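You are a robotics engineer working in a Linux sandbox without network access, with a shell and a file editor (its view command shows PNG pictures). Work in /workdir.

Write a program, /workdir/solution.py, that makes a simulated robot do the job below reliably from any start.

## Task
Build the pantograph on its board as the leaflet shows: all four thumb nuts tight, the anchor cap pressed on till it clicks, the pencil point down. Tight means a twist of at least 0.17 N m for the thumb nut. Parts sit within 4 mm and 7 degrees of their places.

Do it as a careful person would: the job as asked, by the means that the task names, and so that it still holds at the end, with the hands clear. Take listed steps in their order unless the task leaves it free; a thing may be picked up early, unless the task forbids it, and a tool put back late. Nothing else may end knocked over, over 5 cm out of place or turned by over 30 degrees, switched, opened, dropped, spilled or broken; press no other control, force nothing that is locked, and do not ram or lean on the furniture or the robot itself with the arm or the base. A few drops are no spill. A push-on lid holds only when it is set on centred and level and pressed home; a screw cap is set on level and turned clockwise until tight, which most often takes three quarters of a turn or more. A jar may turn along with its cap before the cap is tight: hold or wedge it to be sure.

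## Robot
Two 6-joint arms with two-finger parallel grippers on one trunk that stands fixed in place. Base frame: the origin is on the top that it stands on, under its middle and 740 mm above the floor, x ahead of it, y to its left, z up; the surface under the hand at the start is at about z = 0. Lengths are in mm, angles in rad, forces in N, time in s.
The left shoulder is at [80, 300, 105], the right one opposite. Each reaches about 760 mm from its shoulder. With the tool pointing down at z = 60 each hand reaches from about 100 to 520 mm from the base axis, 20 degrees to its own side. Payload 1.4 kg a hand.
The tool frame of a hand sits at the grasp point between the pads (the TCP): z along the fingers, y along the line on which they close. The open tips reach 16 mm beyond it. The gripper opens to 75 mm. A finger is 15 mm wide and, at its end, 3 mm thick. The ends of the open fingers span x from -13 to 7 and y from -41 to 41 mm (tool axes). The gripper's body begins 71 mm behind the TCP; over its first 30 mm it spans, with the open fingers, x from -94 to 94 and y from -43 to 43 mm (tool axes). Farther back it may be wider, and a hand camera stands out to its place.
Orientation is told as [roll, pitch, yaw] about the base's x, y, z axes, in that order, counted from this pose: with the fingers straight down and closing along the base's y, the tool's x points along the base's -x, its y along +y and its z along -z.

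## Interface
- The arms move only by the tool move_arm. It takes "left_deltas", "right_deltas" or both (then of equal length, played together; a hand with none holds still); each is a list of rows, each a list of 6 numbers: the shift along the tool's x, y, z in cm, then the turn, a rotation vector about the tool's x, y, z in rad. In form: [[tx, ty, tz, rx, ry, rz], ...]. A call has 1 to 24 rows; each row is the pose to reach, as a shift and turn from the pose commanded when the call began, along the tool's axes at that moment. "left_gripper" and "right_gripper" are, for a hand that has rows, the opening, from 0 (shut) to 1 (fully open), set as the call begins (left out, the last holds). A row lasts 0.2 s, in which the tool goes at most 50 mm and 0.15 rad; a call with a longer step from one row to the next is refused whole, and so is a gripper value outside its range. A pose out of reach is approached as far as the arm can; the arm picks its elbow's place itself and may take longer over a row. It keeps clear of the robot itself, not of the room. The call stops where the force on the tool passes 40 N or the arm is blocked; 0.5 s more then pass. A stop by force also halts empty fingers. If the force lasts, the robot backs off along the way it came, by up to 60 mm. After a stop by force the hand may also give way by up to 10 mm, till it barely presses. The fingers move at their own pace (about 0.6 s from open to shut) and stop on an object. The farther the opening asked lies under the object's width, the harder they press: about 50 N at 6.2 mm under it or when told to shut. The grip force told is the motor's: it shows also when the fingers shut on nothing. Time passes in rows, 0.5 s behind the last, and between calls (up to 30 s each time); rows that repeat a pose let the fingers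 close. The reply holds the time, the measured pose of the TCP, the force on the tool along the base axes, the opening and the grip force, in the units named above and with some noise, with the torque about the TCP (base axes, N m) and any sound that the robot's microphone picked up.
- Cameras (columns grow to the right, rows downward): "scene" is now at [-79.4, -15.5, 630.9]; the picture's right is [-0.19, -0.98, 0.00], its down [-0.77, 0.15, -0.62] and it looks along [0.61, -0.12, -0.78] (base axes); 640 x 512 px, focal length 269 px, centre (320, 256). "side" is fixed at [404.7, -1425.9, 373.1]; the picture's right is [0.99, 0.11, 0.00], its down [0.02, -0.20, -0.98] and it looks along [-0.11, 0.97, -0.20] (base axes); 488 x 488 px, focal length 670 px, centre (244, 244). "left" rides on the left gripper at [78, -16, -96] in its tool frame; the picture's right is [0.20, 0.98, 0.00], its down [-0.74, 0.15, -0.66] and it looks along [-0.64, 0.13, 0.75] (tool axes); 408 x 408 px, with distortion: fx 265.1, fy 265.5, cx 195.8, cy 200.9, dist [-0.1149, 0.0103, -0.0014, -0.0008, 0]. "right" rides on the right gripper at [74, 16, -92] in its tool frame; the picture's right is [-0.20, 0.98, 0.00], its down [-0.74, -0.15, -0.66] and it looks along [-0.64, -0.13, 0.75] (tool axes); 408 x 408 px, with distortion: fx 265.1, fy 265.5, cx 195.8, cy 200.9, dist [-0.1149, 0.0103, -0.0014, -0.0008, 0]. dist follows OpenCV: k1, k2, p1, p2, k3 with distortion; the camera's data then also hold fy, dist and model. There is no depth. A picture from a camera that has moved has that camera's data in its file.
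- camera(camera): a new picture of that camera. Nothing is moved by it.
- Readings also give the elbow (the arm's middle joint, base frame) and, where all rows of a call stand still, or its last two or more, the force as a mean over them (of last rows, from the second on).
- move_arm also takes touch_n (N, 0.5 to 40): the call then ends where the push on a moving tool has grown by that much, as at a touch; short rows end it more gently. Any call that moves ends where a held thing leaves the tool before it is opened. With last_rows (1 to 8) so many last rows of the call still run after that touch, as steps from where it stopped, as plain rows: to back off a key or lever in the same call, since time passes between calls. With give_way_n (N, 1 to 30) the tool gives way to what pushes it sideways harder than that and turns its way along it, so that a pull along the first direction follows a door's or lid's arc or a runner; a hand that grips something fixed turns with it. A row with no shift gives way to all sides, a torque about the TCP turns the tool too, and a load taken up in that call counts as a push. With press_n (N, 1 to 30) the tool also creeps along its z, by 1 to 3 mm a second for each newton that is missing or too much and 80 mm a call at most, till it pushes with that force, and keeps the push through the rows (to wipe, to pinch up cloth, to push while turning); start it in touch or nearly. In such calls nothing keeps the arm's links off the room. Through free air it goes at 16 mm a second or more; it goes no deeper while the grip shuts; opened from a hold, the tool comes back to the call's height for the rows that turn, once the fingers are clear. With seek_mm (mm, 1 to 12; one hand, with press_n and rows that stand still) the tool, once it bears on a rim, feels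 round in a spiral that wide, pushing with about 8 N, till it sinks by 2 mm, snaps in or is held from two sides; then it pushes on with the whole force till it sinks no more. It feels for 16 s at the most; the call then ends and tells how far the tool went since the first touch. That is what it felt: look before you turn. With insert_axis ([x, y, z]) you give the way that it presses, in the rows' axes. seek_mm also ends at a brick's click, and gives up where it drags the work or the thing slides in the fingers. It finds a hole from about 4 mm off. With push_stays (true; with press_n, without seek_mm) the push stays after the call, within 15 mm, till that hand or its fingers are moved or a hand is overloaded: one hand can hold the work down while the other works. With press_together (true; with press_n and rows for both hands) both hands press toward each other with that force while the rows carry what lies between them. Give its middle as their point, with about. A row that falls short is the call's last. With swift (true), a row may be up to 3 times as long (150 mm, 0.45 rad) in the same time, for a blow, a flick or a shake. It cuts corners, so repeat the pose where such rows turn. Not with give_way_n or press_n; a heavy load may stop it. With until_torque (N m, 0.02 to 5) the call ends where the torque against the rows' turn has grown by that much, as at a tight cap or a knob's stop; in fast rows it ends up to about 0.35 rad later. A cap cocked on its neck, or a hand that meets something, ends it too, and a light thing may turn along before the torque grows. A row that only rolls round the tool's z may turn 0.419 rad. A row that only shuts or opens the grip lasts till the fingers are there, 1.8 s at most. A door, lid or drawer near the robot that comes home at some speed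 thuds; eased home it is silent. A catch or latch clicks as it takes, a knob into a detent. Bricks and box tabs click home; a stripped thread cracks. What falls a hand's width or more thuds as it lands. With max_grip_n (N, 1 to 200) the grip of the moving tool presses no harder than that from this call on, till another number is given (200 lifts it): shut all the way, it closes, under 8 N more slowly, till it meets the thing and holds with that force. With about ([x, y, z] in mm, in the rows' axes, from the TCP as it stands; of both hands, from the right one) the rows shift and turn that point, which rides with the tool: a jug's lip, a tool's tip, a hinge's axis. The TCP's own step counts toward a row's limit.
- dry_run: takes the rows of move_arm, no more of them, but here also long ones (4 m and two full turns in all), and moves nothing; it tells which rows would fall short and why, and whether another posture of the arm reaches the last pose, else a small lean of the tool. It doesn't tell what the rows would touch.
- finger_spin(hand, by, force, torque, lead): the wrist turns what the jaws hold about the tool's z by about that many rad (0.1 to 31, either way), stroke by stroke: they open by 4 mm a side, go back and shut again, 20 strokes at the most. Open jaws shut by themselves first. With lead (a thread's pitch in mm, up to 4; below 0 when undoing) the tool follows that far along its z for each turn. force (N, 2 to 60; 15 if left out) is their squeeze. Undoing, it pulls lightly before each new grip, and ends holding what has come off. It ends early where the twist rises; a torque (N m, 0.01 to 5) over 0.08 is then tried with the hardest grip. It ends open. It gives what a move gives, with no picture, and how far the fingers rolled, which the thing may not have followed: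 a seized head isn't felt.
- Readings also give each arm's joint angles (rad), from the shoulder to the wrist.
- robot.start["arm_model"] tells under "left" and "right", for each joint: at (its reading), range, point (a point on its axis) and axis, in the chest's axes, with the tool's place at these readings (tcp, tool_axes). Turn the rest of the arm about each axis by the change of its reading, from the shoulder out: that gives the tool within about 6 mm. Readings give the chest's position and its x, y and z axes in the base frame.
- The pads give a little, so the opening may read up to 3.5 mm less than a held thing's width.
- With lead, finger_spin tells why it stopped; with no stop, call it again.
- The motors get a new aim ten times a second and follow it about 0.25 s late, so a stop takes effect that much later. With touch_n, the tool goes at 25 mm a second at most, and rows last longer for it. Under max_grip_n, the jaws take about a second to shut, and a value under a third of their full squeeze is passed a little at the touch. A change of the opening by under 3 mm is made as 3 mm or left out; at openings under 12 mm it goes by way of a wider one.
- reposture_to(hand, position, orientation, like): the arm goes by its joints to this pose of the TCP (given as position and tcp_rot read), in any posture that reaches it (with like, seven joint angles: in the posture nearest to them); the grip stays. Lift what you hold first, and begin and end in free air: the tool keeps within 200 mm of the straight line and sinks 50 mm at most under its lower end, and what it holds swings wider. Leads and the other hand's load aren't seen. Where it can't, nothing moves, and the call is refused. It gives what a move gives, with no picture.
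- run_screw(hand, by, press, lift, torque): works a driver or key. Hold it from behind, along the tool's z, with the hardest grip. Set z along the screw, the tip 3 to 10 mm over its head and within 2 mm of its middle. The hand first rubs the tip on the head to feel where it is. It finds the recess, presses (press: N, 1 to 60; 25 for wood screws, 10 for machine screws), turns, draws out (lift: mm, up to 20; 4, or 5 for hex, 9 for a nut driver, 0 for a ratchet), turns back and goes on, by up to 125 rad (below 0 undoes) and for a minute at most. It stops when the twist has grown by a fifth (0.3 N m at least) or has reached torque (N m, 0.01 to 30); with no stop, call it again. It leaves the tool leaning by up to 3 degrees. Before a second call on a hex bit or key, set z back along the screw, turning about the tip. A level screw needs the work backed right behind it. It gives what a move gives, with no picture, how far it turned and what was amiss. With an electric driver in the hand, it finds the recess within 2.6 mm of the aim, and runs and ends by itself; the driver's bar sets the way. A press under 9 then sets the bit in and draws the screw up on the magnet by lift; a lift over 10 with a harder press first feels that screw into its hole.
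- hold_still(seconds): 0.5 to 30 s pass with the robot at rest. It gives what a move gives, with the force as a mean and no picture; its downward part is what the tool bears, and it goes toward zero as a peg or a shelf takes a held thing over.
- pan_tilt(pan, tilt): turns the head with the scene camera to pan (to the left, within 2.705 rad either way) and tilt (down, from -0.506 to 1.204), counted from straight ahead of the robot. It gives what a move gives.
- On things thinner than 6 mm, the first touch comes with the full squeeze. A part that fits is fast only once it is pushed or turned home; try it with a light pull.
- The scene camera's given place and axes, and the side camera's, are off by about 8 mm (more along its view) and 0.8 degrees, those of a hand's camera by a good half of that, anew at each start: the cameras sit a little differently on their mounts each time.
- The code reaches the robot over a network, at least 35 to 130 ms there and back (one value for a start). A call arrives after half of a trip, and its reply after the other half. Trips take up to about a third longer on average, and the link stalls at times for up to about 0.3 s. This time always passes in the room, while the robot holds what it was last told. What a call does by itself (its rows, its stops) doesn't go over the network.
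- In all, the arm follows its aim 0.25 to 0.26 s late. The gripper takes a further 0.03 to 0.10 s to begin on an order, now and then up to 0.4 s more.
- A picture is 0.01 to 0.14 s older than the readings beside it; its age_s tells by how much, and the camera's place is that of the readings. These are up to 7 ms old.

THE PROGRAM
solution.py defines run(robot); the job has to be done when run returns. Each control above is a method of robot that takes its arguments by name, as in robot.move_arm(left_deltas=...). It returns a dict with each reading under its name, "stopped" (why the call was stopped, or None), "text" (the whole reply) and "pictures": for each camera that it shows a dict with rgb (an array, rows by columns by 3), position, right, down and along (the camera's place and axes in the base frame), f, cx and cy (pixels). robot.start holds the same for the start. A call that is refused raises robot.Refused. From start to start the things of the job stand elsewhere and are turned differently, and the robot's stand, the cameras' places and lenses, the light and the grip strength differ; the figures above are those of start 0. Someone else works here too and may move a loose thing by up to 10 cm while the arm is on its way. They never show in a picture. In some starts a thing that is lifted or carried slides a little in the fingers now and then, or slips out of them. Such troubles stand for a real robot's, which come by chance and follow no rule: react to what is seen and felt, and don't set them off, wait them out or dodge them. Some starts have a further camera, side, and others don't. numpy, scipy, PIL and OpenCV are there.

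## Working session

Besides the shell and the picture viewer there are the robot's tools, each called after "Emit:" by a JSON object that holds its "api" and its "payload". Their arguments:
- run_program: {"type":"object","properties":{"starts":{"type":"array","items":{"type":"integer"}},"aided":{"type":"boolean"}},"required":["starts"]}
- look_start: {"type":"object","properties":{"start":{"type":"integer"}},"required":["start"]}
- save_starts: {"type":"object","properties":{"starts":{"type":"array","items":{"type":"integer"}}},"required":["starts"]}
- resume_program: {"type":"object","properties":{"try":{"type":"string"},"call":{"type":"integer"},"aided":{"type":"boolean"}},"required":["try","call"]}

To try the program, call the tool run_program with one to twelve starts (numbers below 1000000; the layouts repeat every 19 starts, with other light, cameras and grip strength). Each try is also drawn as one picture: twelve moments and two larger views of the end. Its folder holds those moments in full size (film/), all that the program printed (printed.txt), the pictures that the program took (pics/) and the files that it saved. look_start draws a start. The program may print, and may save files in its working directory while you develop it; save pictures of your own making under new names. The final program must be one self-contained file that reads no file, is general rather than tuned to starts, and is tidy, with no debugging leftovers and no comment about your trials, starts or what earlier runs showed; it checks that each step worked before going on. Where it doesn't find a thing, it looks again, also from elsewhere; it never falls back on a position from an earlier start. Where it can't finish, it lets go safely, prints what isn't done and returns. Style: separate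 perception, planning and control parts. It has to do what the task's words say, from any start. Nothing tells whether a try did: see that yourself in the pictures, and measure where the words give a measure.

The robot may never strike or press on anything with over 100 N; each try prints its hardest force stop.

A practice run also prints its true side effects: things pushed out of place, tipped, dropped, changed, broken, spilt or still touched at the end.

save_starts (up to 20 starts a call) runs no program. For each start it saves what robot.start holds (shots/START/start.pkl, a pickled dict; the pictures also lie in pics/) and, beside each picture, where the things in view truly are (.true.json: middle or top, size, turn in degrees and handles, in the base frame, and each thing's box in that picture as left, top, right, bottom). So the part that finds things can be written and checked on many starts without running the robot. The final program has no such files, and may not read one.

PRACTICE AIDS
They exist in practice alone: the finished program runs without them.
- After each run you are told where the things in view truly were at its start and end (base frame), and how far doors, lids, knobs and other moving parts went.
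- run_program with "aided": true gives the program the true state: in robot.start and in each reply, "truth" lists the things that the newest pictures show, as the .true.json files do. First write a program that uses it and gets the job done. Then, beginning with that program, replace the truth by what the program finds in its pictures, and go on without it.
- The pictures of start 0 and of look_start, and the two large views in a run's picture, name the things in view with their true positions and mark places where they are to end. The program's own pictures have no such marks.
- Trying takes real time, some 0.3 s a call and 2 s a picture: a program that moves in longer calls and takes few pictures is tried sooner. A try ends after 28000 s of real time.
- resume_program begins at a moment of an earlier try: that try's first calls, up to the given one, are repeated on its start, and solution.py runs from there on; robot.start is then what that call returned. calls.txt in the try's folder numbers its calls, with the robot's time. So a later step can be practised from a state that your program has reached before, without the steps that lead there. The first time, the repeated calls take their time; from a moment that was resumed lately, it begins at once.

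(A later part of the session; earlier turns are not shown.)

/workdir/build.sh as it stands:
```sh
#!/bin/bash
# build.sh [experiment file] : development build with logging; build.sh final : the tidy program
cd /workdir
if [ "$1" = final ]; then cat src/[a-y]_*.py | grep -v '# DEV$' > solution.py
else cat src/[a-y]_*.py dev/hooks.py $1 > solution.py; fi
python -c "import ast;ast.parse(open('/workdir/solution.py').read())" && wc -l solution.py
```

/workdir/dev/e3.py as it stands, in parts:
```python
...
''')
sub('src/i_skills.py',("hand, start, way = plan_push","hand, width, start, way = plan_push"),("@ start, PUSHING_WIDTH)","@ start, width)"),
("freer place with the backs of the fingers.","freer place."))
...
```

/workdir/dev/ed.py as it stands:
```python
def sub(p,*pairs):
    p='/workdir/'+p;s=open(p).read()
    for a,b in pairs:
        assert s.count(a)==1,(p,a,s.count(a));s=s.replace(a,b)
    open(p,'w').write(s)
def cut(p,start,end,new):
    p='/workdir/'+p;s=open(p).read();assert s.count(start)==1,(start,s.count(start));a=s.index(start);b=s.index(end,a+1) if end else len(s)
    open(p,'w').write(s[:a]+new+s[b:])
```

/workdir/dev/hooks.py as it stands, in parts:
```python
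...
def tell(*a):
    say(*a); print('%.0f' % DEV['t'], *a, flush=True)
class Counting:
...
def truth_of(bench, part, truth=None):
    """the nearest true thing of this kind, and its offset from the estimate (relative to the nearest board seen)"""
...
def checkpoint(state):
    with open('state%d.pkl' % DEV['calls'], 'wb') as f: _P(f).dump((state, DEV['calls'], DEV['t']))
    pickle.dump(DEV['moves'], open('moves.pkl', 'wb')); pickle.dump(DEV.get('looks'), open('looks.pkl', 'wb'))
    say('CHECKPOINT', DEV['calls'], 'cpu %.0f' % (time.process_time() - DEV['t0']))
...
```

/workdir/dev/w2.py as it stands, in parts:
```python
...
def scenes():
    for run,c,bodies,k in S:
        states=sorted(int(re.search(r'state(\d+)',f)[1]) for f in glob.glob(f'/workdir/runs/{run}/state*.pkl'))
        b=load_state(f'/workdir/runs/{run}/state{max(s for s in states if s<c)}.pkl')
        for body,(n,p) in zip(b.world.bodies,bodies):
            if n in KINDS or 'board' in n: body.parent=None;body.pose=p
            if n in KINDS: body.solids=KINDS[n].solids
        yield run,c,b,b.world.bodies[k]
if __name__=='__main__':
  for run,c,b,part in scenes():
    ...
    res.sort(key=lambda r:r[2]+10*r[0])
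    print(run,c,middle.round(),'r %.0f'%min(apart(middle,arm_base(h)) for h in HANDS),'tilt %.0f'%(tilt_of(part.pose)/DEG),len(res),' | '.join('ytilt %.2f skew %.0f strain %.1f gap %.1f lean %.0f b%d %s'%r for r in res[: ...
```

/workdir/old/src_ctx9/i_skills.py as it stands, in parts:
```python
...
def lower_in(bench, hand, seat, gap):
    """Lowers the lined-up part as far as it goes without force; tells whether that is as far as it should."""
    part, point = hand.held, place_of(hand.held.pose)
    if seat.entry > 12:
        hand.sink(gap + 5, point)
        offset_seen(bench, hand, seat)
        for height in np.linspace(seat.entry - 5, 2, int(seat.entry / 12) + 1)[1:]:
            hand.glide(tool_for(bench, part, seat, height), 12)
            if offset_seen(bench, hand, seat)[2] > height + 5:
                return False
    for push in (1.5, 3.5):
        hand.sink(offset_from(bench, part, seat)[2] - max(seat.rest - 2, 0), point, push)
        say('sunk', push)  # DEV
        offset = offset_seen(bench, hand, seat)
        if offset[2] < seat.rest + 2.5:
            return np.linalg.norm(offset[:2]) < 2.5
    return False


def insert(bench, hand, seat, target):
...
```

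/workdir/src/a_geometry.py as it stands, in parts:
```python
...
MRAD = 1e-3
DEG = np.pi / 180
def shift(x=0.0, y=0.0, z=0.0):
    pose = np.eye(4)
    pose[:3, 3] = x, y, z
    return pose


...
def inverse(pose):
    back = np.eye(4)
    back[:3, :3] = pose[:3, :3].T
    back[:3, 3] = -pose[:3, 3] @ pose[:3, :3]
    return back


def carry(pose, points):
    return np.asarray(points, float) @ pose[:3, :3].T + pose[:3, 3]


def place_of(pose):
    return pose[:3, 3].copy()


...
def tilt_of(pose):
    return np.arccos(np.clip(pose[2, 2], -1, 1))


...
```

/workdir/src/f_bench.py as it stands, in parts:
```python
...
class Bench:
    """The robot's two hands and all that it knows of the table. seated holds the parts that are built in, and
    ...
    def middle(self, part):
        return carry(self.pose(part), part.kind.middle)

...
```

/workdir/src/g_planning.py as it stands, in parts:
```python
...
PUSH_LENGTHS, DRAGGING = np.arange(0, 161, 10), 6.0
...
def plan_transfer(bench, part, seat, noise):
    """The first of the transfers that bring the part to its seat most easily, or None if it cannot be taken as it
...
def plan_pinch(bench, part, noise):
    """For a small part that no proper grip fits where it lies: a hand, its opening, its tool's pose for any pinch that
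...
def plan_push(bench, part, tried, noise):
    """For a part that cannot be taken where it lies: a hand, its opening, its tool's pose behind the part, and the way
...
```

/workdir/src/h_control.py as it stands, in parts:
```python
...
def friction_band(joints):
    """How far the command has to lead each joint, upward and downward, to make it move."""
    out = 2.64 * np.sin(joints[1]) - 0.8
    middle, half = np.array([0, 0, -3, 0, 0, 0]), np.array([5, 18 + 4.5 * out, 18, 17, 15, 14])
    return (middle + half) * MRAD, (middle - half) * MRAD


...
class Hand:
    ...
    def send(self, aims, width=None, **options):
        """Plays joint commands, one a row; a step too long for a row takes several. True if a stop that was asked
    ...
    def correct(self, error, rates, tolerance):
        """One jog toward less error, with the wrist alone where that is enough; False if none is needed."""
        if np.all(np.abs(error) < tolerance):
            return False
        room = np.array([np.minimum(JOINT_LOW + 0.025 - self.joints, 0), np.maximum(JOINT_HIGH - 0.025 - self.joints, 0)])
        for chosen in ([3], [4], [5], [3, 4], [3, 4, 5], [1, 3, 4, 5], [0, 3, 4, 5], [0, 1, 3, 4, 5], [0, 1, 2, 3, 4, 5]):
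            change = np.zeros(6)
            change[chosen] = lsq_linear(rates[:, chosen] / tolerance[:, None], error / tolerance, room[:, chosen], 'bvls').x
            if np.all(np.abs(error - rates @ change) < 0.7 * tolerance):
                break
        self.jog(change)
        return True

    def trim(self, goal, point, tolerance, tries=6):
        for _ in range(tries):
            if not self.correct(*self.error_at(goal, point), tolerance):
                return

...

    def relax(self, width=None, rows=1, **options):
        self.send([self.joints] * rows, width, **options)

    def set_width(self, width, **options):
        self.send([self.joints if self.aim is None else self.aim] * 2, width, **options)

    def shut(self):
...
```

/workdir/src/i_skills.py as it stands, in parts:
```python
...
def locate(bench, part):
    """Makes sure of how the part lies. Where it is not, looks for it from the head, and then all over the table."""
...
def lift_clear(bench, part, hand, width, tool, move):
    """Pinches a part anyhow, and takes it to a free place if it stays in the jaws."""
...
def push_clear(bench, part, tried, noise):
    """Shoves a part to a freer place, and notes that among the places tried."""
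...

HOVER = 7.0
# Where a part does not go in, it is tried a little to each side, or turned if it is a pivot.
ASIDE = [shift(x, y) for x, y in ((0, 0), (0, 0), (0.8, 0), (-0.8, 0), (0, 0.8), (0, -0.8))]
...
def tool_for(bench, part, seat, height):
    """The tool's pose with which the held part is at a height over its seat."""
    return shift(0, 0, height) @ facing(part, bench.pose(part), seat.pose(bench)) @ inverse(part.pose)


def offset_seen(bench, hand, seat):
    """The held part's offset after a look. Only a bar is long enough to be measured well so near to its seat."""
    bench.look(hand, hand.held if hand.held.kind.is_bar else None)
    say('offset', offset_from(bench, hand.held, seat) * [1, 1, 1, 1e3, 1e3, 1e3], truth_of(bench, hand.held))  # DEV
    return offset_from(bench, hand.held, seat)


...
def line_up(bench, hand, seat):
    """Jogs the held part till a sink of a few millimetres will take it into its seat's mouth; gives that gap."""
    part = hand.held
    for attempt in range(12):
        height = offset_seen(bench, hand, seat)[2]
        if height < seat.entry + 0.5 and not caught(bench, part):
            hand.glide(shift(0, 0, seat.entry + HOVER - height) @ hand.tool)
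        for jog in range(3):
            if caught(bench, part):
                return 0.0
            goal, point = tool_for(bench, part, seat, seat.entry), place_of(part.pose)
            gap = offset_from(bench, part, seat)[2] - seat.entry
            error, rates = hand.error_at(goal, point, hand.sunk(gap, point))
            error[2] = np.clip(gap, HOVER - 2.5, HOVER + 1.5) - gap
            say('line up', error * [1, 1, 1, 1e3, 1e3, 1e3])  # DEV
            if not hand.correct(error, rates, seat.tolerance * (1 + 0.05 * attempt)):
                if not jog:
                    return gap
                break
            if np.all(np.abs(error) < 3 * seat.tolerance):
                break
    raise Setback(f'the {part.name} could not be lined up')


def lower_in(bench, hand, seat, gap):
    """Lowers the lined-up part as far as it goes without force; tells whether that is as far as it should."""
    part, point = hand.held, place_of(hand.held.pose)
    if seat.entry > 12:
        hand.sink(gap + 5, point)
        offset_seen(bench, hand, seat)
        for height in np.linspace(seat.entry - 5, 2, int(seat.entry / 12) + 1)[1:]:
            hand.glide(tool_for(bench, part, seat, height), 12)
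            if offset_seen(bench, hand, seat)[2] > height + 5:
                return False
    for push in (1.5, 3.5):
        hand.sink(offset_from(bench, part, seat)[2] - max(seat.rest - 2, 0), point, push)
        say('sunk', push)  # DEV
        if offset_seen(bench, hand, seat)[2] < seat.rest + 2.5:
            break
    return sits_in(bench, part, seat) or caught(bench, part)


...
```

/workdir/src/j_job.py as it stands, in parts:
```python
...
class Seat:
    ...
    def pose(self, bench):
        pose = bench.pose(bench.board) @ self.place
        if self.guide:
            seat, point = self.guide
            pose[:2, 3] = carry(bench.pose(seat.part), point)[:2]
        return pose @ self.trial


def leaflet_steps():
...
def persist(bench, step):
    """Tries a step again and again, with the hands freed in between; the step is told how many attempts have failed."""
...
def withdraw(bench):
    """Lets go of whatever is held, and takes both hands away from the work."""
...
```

```bash
cd /workdir/dev; cat > /tmp/e2.py <<'E'
from ed import *
sub('src/h_control.py',
('''    middle, half = np.array([0, 0, -3, 0, 0, 0]), np.array([5, 18 + 4.5 * out, 18, 17, 15, 14])
    return (middle + half) * MRAD, (middle - half) * MRAD
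''','''    return np.array([7, 18 + 4.5 * out, 15, 17, 15, 14]) * MRAD, -np.array([7, 24 + 7 * out, 21, 17, 15, 14]) * MRAD
'''),
('''        for chosen in ([3], [4], [5], [3, 4], [3, 4, 5], [1, 3, 4, 5], [0, 3, 4, 5], [0, 1, 3, 4, 5], [0, 1, 2, 3, 4, 5]):
            change = np.zeros(6)
            change[chosen] = lsq_linear(rates[:, chosen] / tolerance[:, None], error / tolerance, room[:, chosen], 'bvls').x
''','''        effects, wanted = np.vstack([rates / tolerance[:, None], np.eye(6) / 0.07]), np.r_[error / tolerance, np.zeros(6)]
        for chosen in ([3], [4], [5], [3, 4], [3, 4, 5], [1, 3, 4, 5], [0, 3, 4, 5], [0, 1, 3, 4, 5], [0, 1, 2, 3, 4, 5]):
            change = np.zeros(6)
            change[chosen] = lsq_linear(effects[:, chosen], wanted, room[:, chosen], 'bvls').x
'''),
('''    def relax(self, width=None, rows=1, **options):
        self.send([self.joints] * rows, width, **options)

    def set_width(self, width, **options):
        self.send([self.joints if self.aim is None else self.aim] * 2, width, **options)
''','''    def relax(self, width=None, rows=1):
        self.send([self.joints] * rows, width)

    def set_width(self, width):
        self.send([self.joints if self.aim is None else self.aim] * 2, width)
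'''))
sub('src/i_skills.py',
('''HOVER = 7.0
''','''HOVER = 9.5
'''),
('''np.clip(gap, HOVER - 2.5, HOVER + 1.5) - gap''','''np.clip(gap, HOVER - 5, HOVER + 2.5) - gap'''),
('''        if offset_seen(bench, hand, seat)[2] < seat.rest + 2.5:
            break
    return''','''        offset = offset_seen(bench, hand, seat)
        if offset[2] > seat.rest + 1 and np.linalg.norm(offset[:2]) > 1.8:
            hand.trim(tool_for(bench, part, seat, offset[2]), point, 2 * seat.tolerance, tries=3)
        elif offset[2] < seat.rest + 2.5:
            break
    return'''))
E
PYTHONPATH=/workdir/dev python /tmp/e2.py; cat > w3.py <<'E'
exec(open('w2.py').read().split("if __name__")[0])
def say(*a): print('    ',re.sub(r'\s+',' ',' '.join(map(str,a))),flush=True)
for run,c,b,part in scenes():
    if sys.argv[1:] and str(c) not in sys.argv[1:]: continue
    t=time.time();print(run,c,b.middle(part).round(),'tilt %.0f'%(tilt_of(part.pose)/DEG))
    if not plan_pinch(b,part,1):
        try: plan_push(b,part,[],1)
        except Setback as e: print(e)
    print('     %.1f s'%(time.time()-t))
E
python w3.py 990 1007 1021 818 837 880 921 942 790 803 816 830 870 891 1140 853 894
```

```text
045_start79 990 [ 209. -271.   11.] tilt 55
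     PINCH thumb nut cost 5.0 right width 36 from [ 209.02 -270.83 11.36] axis [-0.2 -0.79 0.57] y [ 0.98 -0.17 -0.1 ] z [-0.1 -0.02 -0.99] to [145. 30. 11.36]
     1.2 s
045_start79 1007 [ 232. -275.   11.] tilt 37
     PUSH thumb nut cost 12.3 right width 0 from [ 232.16 -274.83 10.58] tip [ 0. 0. 12.55] z [ 0. 0. -1.] by [ -2.74 -29.88 0. ]
     3.9 s
045_start79 1021 [ 231. -275.   11.] tilt 35
     PUSH thumb nut cost 12.1 right width 0 from [ 231.39 -274.84 10.79] tip [ 0. 0. 12.91] z [-0.21 -0.03 -0.98] by [ -2.73 -29.88 0. ]
     3.4 s
045_start88 818 [ 229. -300.   12.] tilt 90
     PUSH thumb nut cost 10.2 right width 0 from [ 228.72 -299.92 12.1 ] tip [ -1.39 -23.15 6. ] z [ 0. 0. -1.] by [ 2.4 39.93 0. ]
     2.5 s
045_start88 837 [ 231. -265.   12.] tilt 90
     PINCH thumb nut cost 4.5 right width 37 from [ 231.35 -264.83 12.1 ] axis [-0.98 0.21 0. ] y [ 0.5 0.87 -0.07] z [-0.1 -0.02 -0.99] to [145. -90. 12.1]
     0.9 s
045_start88 880 [ 248. -248.   12.] tilt 90
     PINCH thumb nut cost 3.4 right width 37 from [ 248.21 -247.54 12.1 ] axis [-0.6 0.8 -0. ] y [0.94 0.34 0. ] z [ 0. 0. -1.] to [115. 30. 12.1]
     1.1 s
045_start88 921 [ 300. -240.   12.] tilt 90
     PINCH thumb nut cost 3.1 right width 31 from [ 299.95 -240.19 12.1 ] axis [-0.99 -0.12 -0. ] y [ 1. -0. 0.] z [ 0. 0. -1.] to [145. -90. 12.1]
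     1.1 s
045_start88 942 [ 355. -244.   12.] tilt 90
     PINCH thumb nut cost 1.7 right width 31 from [ 355.33 -244.35 12.1 ] axis [-1. 0.07 0. ] y [ 1. -0. 0.] z [ 0. 0. -1.] to [145. -90. 12.1]
     0.7 s
045_start90 790 [ 199. -398.   12.] tilt 52
     PINCH thumb nut cost 5.6 right width 37 from [ 198.8 -397.98 12.34] axis [-0.78 0.14 0.61] y [-0.17 0.98 0.07] z [-0.09 0.06 -0.99] to [145. -30. 12.32]
     0.9 s
045_start90 803 [ 185. -398.   12.] tilt 90
     PINCH thumb nut cost 3.3 right width 37 from [ 185.19 -397.83 12.1 ] axis [-1. 0.07 0. ] y [-0.34 0.94 0. ] z [ 0. 0. -1.] to [115. -30. 12.1]
     0.4 s
045_start90 816 [ 189. -377.   12.] tilt 90
     PINCH thumb nut cost 6.4 right width 36 from [ 188.53 -376.78 12.1 ] axis [-0.96 -0.28 0. ] y [-0.33 0.93 0.16] z [-0.18 0.11 -0.98] to [115. -30. 12.1]
     0.6 s
045_start90 830 [ 184. -358.   12.] tilt 90
     PINCH thumb nut cost 6.2 right width 36 from [ 184.01 -358.15 12.1 ] axis [-0.82 -0.57 -0. ] y [ 0.6 -0.75 -0.28] z [-0.28 0.13 -0.95] to [145. -90. 12.1]
     0.4 s
045_start90 870 [ 183. -234.   10.] tilt 0
     PUSH thumb nut cost 18.2 right width 0 from [ 183.15 -234.17 9.5 ] tip [0. 0. 9.] z [-0.18 -0.1 -0.98] by [-27.12 42. 0. ]
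     1.7 s
045_start90 891 [ 176. -213.   10.] tilt 0
     PUSH thumb nut cost 9.1 left width 0 from [ 175.74 -212.8 9.5 ] tip [ 8.16 -25.33 6. ] z [ 0.09 -0.4 -0.91] by [-36.79 114.22 0. ]
     1.6 s
045_start90 1140 [ 191. -200.   12.] tilt 90
     PUSH thumb nut cost 10.4 left width 0 from [ 190.82 -200.01 12.1 ] tip [ 2.8 -28.24 6. ] z [ 0.1 -0.39 -0.91] by [-33.73 104.7 0. ]
     2.6 s
041_start88 853 [ 229. -300.   12.] tilt 90
     PUSH thumb nut cost 9.9 right width 0 from [ 229.14 -299.59 12.1 ] tip [ -4.42 -22.91 6. ] z [ 0. 0. -1.] by [ 2.47 39.92 0. ]
     2.3 s
041_start88 894 [ 232. -237.   12.] tilt 90
     PINCH thumb nut cost 5.3 right width 33 from [ 231.52 -236.71 12.1 ] axis [-0.96 -0.29 -0. ] y [ 0.98 -0.17 0. ] z [ 0. 0. -1.] to [115. 30. 12.1]
     1.2 s
```

```bash
cd /workdir; cat dev/hooks.py; ls exp | tr '\n' ' '
```

```text
# ---------------------------------------------------------------- development hooks
import pickle, sys, time, os
np.set_printoptions(precision=2, suppress=True, linewidth=200)
DEV = dict(t=0.0, n=0, fits=[], calls=0, moves=[], draw=True, t0=time.process_time())
def say(*a):
    with open('log.txt', 'a') as f: print('%6.1f c%d' % (DEV['t'], DEV['calls']), *a, file=f)
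def tell(*a):
    say(*a); print('%.0f' % DEV['t'], *a, flush=True)
class Counting:
    def __init__(s, robot): s.r = robot; s.start = robot.start; s.Refused = robot.Refused
    def __getattr__(s, name):
        f = getattr(s.r, name)
        def call(**k):
            o = f(**k); DEV['calls'] += 1
            if 't' in o: DEV['t'] = o['t']
            if 'truth' in o: DEV['truth'] = o['truth']
            DEV['last'] = o
            return o
        return call
def log_move(hand, before, chunk):
    DEV['moves'].append((DEV['t'], hand.name, before[0], before[1], np.array(chunk), hand.joints.copy(), np.r_[hand.reply[hand.name + '_contact_force'], hand.reply[hand.name + '_torque']]))
    if hand.reply['stopped']: say('STOPPED', hand.reply['stopped'])
def log_fit(view, body, pose, cov, fit):
    DEV['fits'].append((body, pose, cov, fit))
def overlay(view, items, scale=2):
    im = (255 * (((view.image - 10) / 255).clip(0, 1)) ** .8).astype(np.uint8)[..., ::-1]
    im = cv2.resize(im, None, fx=scale, fy=scale, interpolation=cv2.INTER_CUBIC)
    for body, pose in items:
        o = Outline(view, body, pose)
        if len(o.points) < 1: continue
        seen, found, off, n = o.measure(pose, 2); px = o.trace(pose)[0]
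        for p, s, f, d in zip(px, seen, found, off):
            if s: cv2.circle(im, tuple((((p + .5) * scale - .5) * 8).round().astype(int).tolist()), 6, (0, 255, 0) if f and abs(d) < .9 else (0, 0, 255), -1, shift=3)
    return im[::-1, ::-1].copy() if im.shape[0] == im.shape[1] else im
def log_look(bench, hand):
    DEV['n'] += 1
    txt = []; view = bench.view
    W = bench.world; ix = W.bodies.index
    DEV.setdefault('looks', []).append(dict(call=DEV['calls'], info=view.info, cam=ix(view.camera), hand=hand and hand.name, tool=hand and hand.tool, held=hand and hand.held and ix(hand.held),
        bodies=[(b.name, W.pose(b) if b.known else None, ix(b.parent) if isinstance(b.parent, Body) else None) for b in W.bodies],
        fits=[(ix(b), p, c, f.pose, f.support, f.expected) for b, p, c, f in DEV['fits']], truth=DEV.get('truth')))
    for body, pose, cov, fit in DEV['fits']:
        if fit.expected > 8:
            d = twist_of(inverse(pose) @ fit.pose)
            txt.append('%s%s %.0f q%.2f d%.1f/%.0f' % ('' if fit.good else '!', body.name.replace('pantograph ', '').replace(' ', '_'), fit.expected, fit.quality, np.linalg.norm(d[:3]), 1000 * np.linalg.norm(d[3:])))
    shown = list(dict.fromkeys([f[0] for f in DEV['fits'] if f[0].known] + ([] if hand else [p for p in bench.parts if p.known])))
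    DEV['fits'] = []
    say('  look %d %s:' % (DEV['calls'], hand.name[0] if hand else 's'), '; '.join(txt))
    if DEV['draw']:
        cv2.imwrite('o%04d.jpg' % DEV['calls'], overlay(view, [(b, view.pose_of(b)) for b in shown]), [cv2.IMWRITE_JPEG_QUALITY, 85])
def log_guesses(bench, guesses):
    say('  guesses', len(guesses), guesses and guesses[0].part.kind.is_bar and guesses[0].ends, ' | '.join('%.2f %s%.0f z%.0f %s' % (g.score, 'S' if g.steady else 'u', tilt_of(g.pose) / DEG, carry(g.pose, g.part.kind.skin)[:, 2].min(), g.dev) for g in guesses[:4]).replace('np.float64', ''))
TRUE_NAME = {'black pivot': 'pivot', 'pencil': 'thick pencil'}
def truth_of(bench, part, truth=None):
    """the nearest true thing of this kind, and its offset from the estimate (relative to the nearest board seen)"""
    tr = truth or DEV.get('truth', []); c = [t for t in tr if t['name'] == TRUE_NAME.get(part.name, part.name)]
    if not c or not part.known: return None
    sk = carry(bench.pose(part), part.kind.skin); mid = (sk.min(0) + sk.max(0)) / 2
    bs = [(b, t) for b in bench.boards for t in tr if t['name'] == b.name]
    if bs:
        b, t = min(bs, key=lambda bt: apart(place_of(bt[0].pose), mid))
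        mid = carry(shift(*t['centre'][:2], 0) @ turn(Z * t['yaw'] * DEG) @ inverse(b.pose), mid)
    t = min(c, key=lambda t: apart(t['centre'], mid))
    return 'true-est %s low %.1f/%.1f tilt %s/%.0f' % ((np.array(t['centre'][:2]) - mid[:2]).round(1), t['foot_top_z'][0], sk[:, 2].min(), t['tilt'], tilt_of(bench.pose(part)) / DEG)
def true_offsets(name, site):
    tr = DEV.get('truth', []); b = [t for t in tr if t['name'] == 'pantograph board']
    if not b: return None
    B = shift(*b[0]['centre'][:2], 0) @ turn(Z * b[0]['yaw'] * DEG); p = carry(B, [*SITES[site], 0])
    c = [t for t in tr if t['name'] == TRUE_NAME.get(name, name)]
    if not c: return None
    t = min(c, key=lambda t: np.linalg.norm(np.array(t['centre'][:2]) - p[:2]))
    return 'true off %s z %s tilt %s yaw %s board %s %s' % ((np.array(t['centre'][:2]) - p[:2]).round(1), t['foot_top_z'], t['tilt'], t['yaw'] - b[0]['yaw'], b[0]['centre'][:2], b[0]['yaw'])
class _P(pickle.Pickler):
    def persistent_id(s, o):
        if isinstance(o, Counting): return ('robot',)
        if isinstance(o, type) and globals().get(o.__name__) is o and o.__module__ == __name__: return ('class', o.__name__)
class _U(pickle.Unpickler):
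    def persistent_load(s, p): return s.robot if p[0] == 'robot' else globals()[p[1]]
def checkpoint(state):
    with open('state%d.pkl' % DEV['calls'], 'wb') as f: _P(f).dump((state, DEV['calls'], DEV['t']))
    pickle.dump(DEV['moves'], open('moves.pkl', 'wb')); pickle.dump(DEV.get('looks'), open('looks.pkl', 'wb'))
    say('CHECKPOINT', DEV['calls'], 'cpu %.0f' % (time.process_time() - DEV['t0']))
def restore(robot, path):
    u = _U(open(path, 'rb')); u.robot = robot; state, DEV['calls'], DEV['t'] = u.load()
    bench = state if isinstance(state, Bench) else state.bench
    for s in getattr(bench, 'steps', []):
        if not hasattr(s, 'pushes'): s.pushes = []
        if not hasattr(s, 'confirmed'): s.confirmed = s.part is not None
    for p in bench.parts: p.solids = KINDS[p.name].solids
    bench.board.solids, bench.rack.solids, bench.tray.solids = board_solids(), rack_solids(), tray_solids()
    for h in bench.hands:
        h.palm.solids = palm_solids()
        for f, s in zip(h.fingers, (1, -1)): f.solids = finger_solids(s)
    return state
def probe(bench, hand, nut):
    if not os.path.exists('/workdir/tmp/probe'): return
    path = hand.arc(hand.tool, bench.middle(nut), -4 * DEG, 0.035); aims = hand.leading(path); q = hand.joints[5]; hand.send(aims + aims[-1:] * 2)
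    tell('PROBE Tz', hand.reply[hand.name + '_torque'][2], 'lag %.0f turned %.1f' % ((hand.aim - hand.joints)[5] * 1e3, (hand.joints[5] - q) / DEG))

import traceback
def log_mishap(m):
    if not isinstance(m, Setback): tell(traceback.format_exc()[-700:])
    tell('SETBACK', str(m)[:110])
calib_data.py common.py e1.py e2.py e3.py e4.py e5.py e6.py e7.py e8.py f1.py f2.py f3.py f4.py f5.py f6.py g1.py res.py spin.py 
```

```bash
cd /workdir; cat > exp/h1.py <<'E'
def run(robot):
    global DRAGGING
    robot = Counting(robot)
    bench, steps = Bench(robot), leaflet_steps()
    bench.steps = steps
    persist(bench, functools.partial(prepare, bench))
    for s in steps: s.guide = None
    parts = [p for p in bench.parts if p.name in ('thumb nut', 'anchor cap') and p.known]
    def odd(p): return p.parent is not bench.tray or np.abs(place_of(inverse(bench.tray.pose) @ shift(*bench.middle(p)))[:2] / [105, 95]).max() > 1
    parts = [p for p in parts if odd(p)]
    tell('odd', len(parts))
    for part in parts:
        seat = steps[8 if part.name == 'thumb nut' else 12]; seat.pushes = []
        def step(attempt):
            global DRAGGING
            for k in range(7):
                locate(bench, part)
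                can = plan_transfer(bench, part, seat, 0) is not None
                tell(k, part.name, bench.middle(part).round(), truth_of(bench, part), 'takeable', can)
                if k and can: return
                pinch = plan_pinch(bench, part, 1 + attempt) if k % 3 < 2 else None
                if pinch:
                    tell('   pinch skew %.0f' % np.degrees(np.arcsin(abs(pinch[2][:3, 1] @ bench.pose(part)[:3, 2]))), 'to', carry(pinch[3], bench.middle(part)).round())
                    lift_clear(bench, part, *pinch)
                else:
                    tell('   push')
                    push_clear(bench, part, seat.pushes, 1 + attempt)
        with contextlib.suppress(Setback):
            persist(bench, step)
        checkpoint(bench)
    withdraw(bench)
E
./build.sh exp/h1.py
```

```text
2756 solution.py
```

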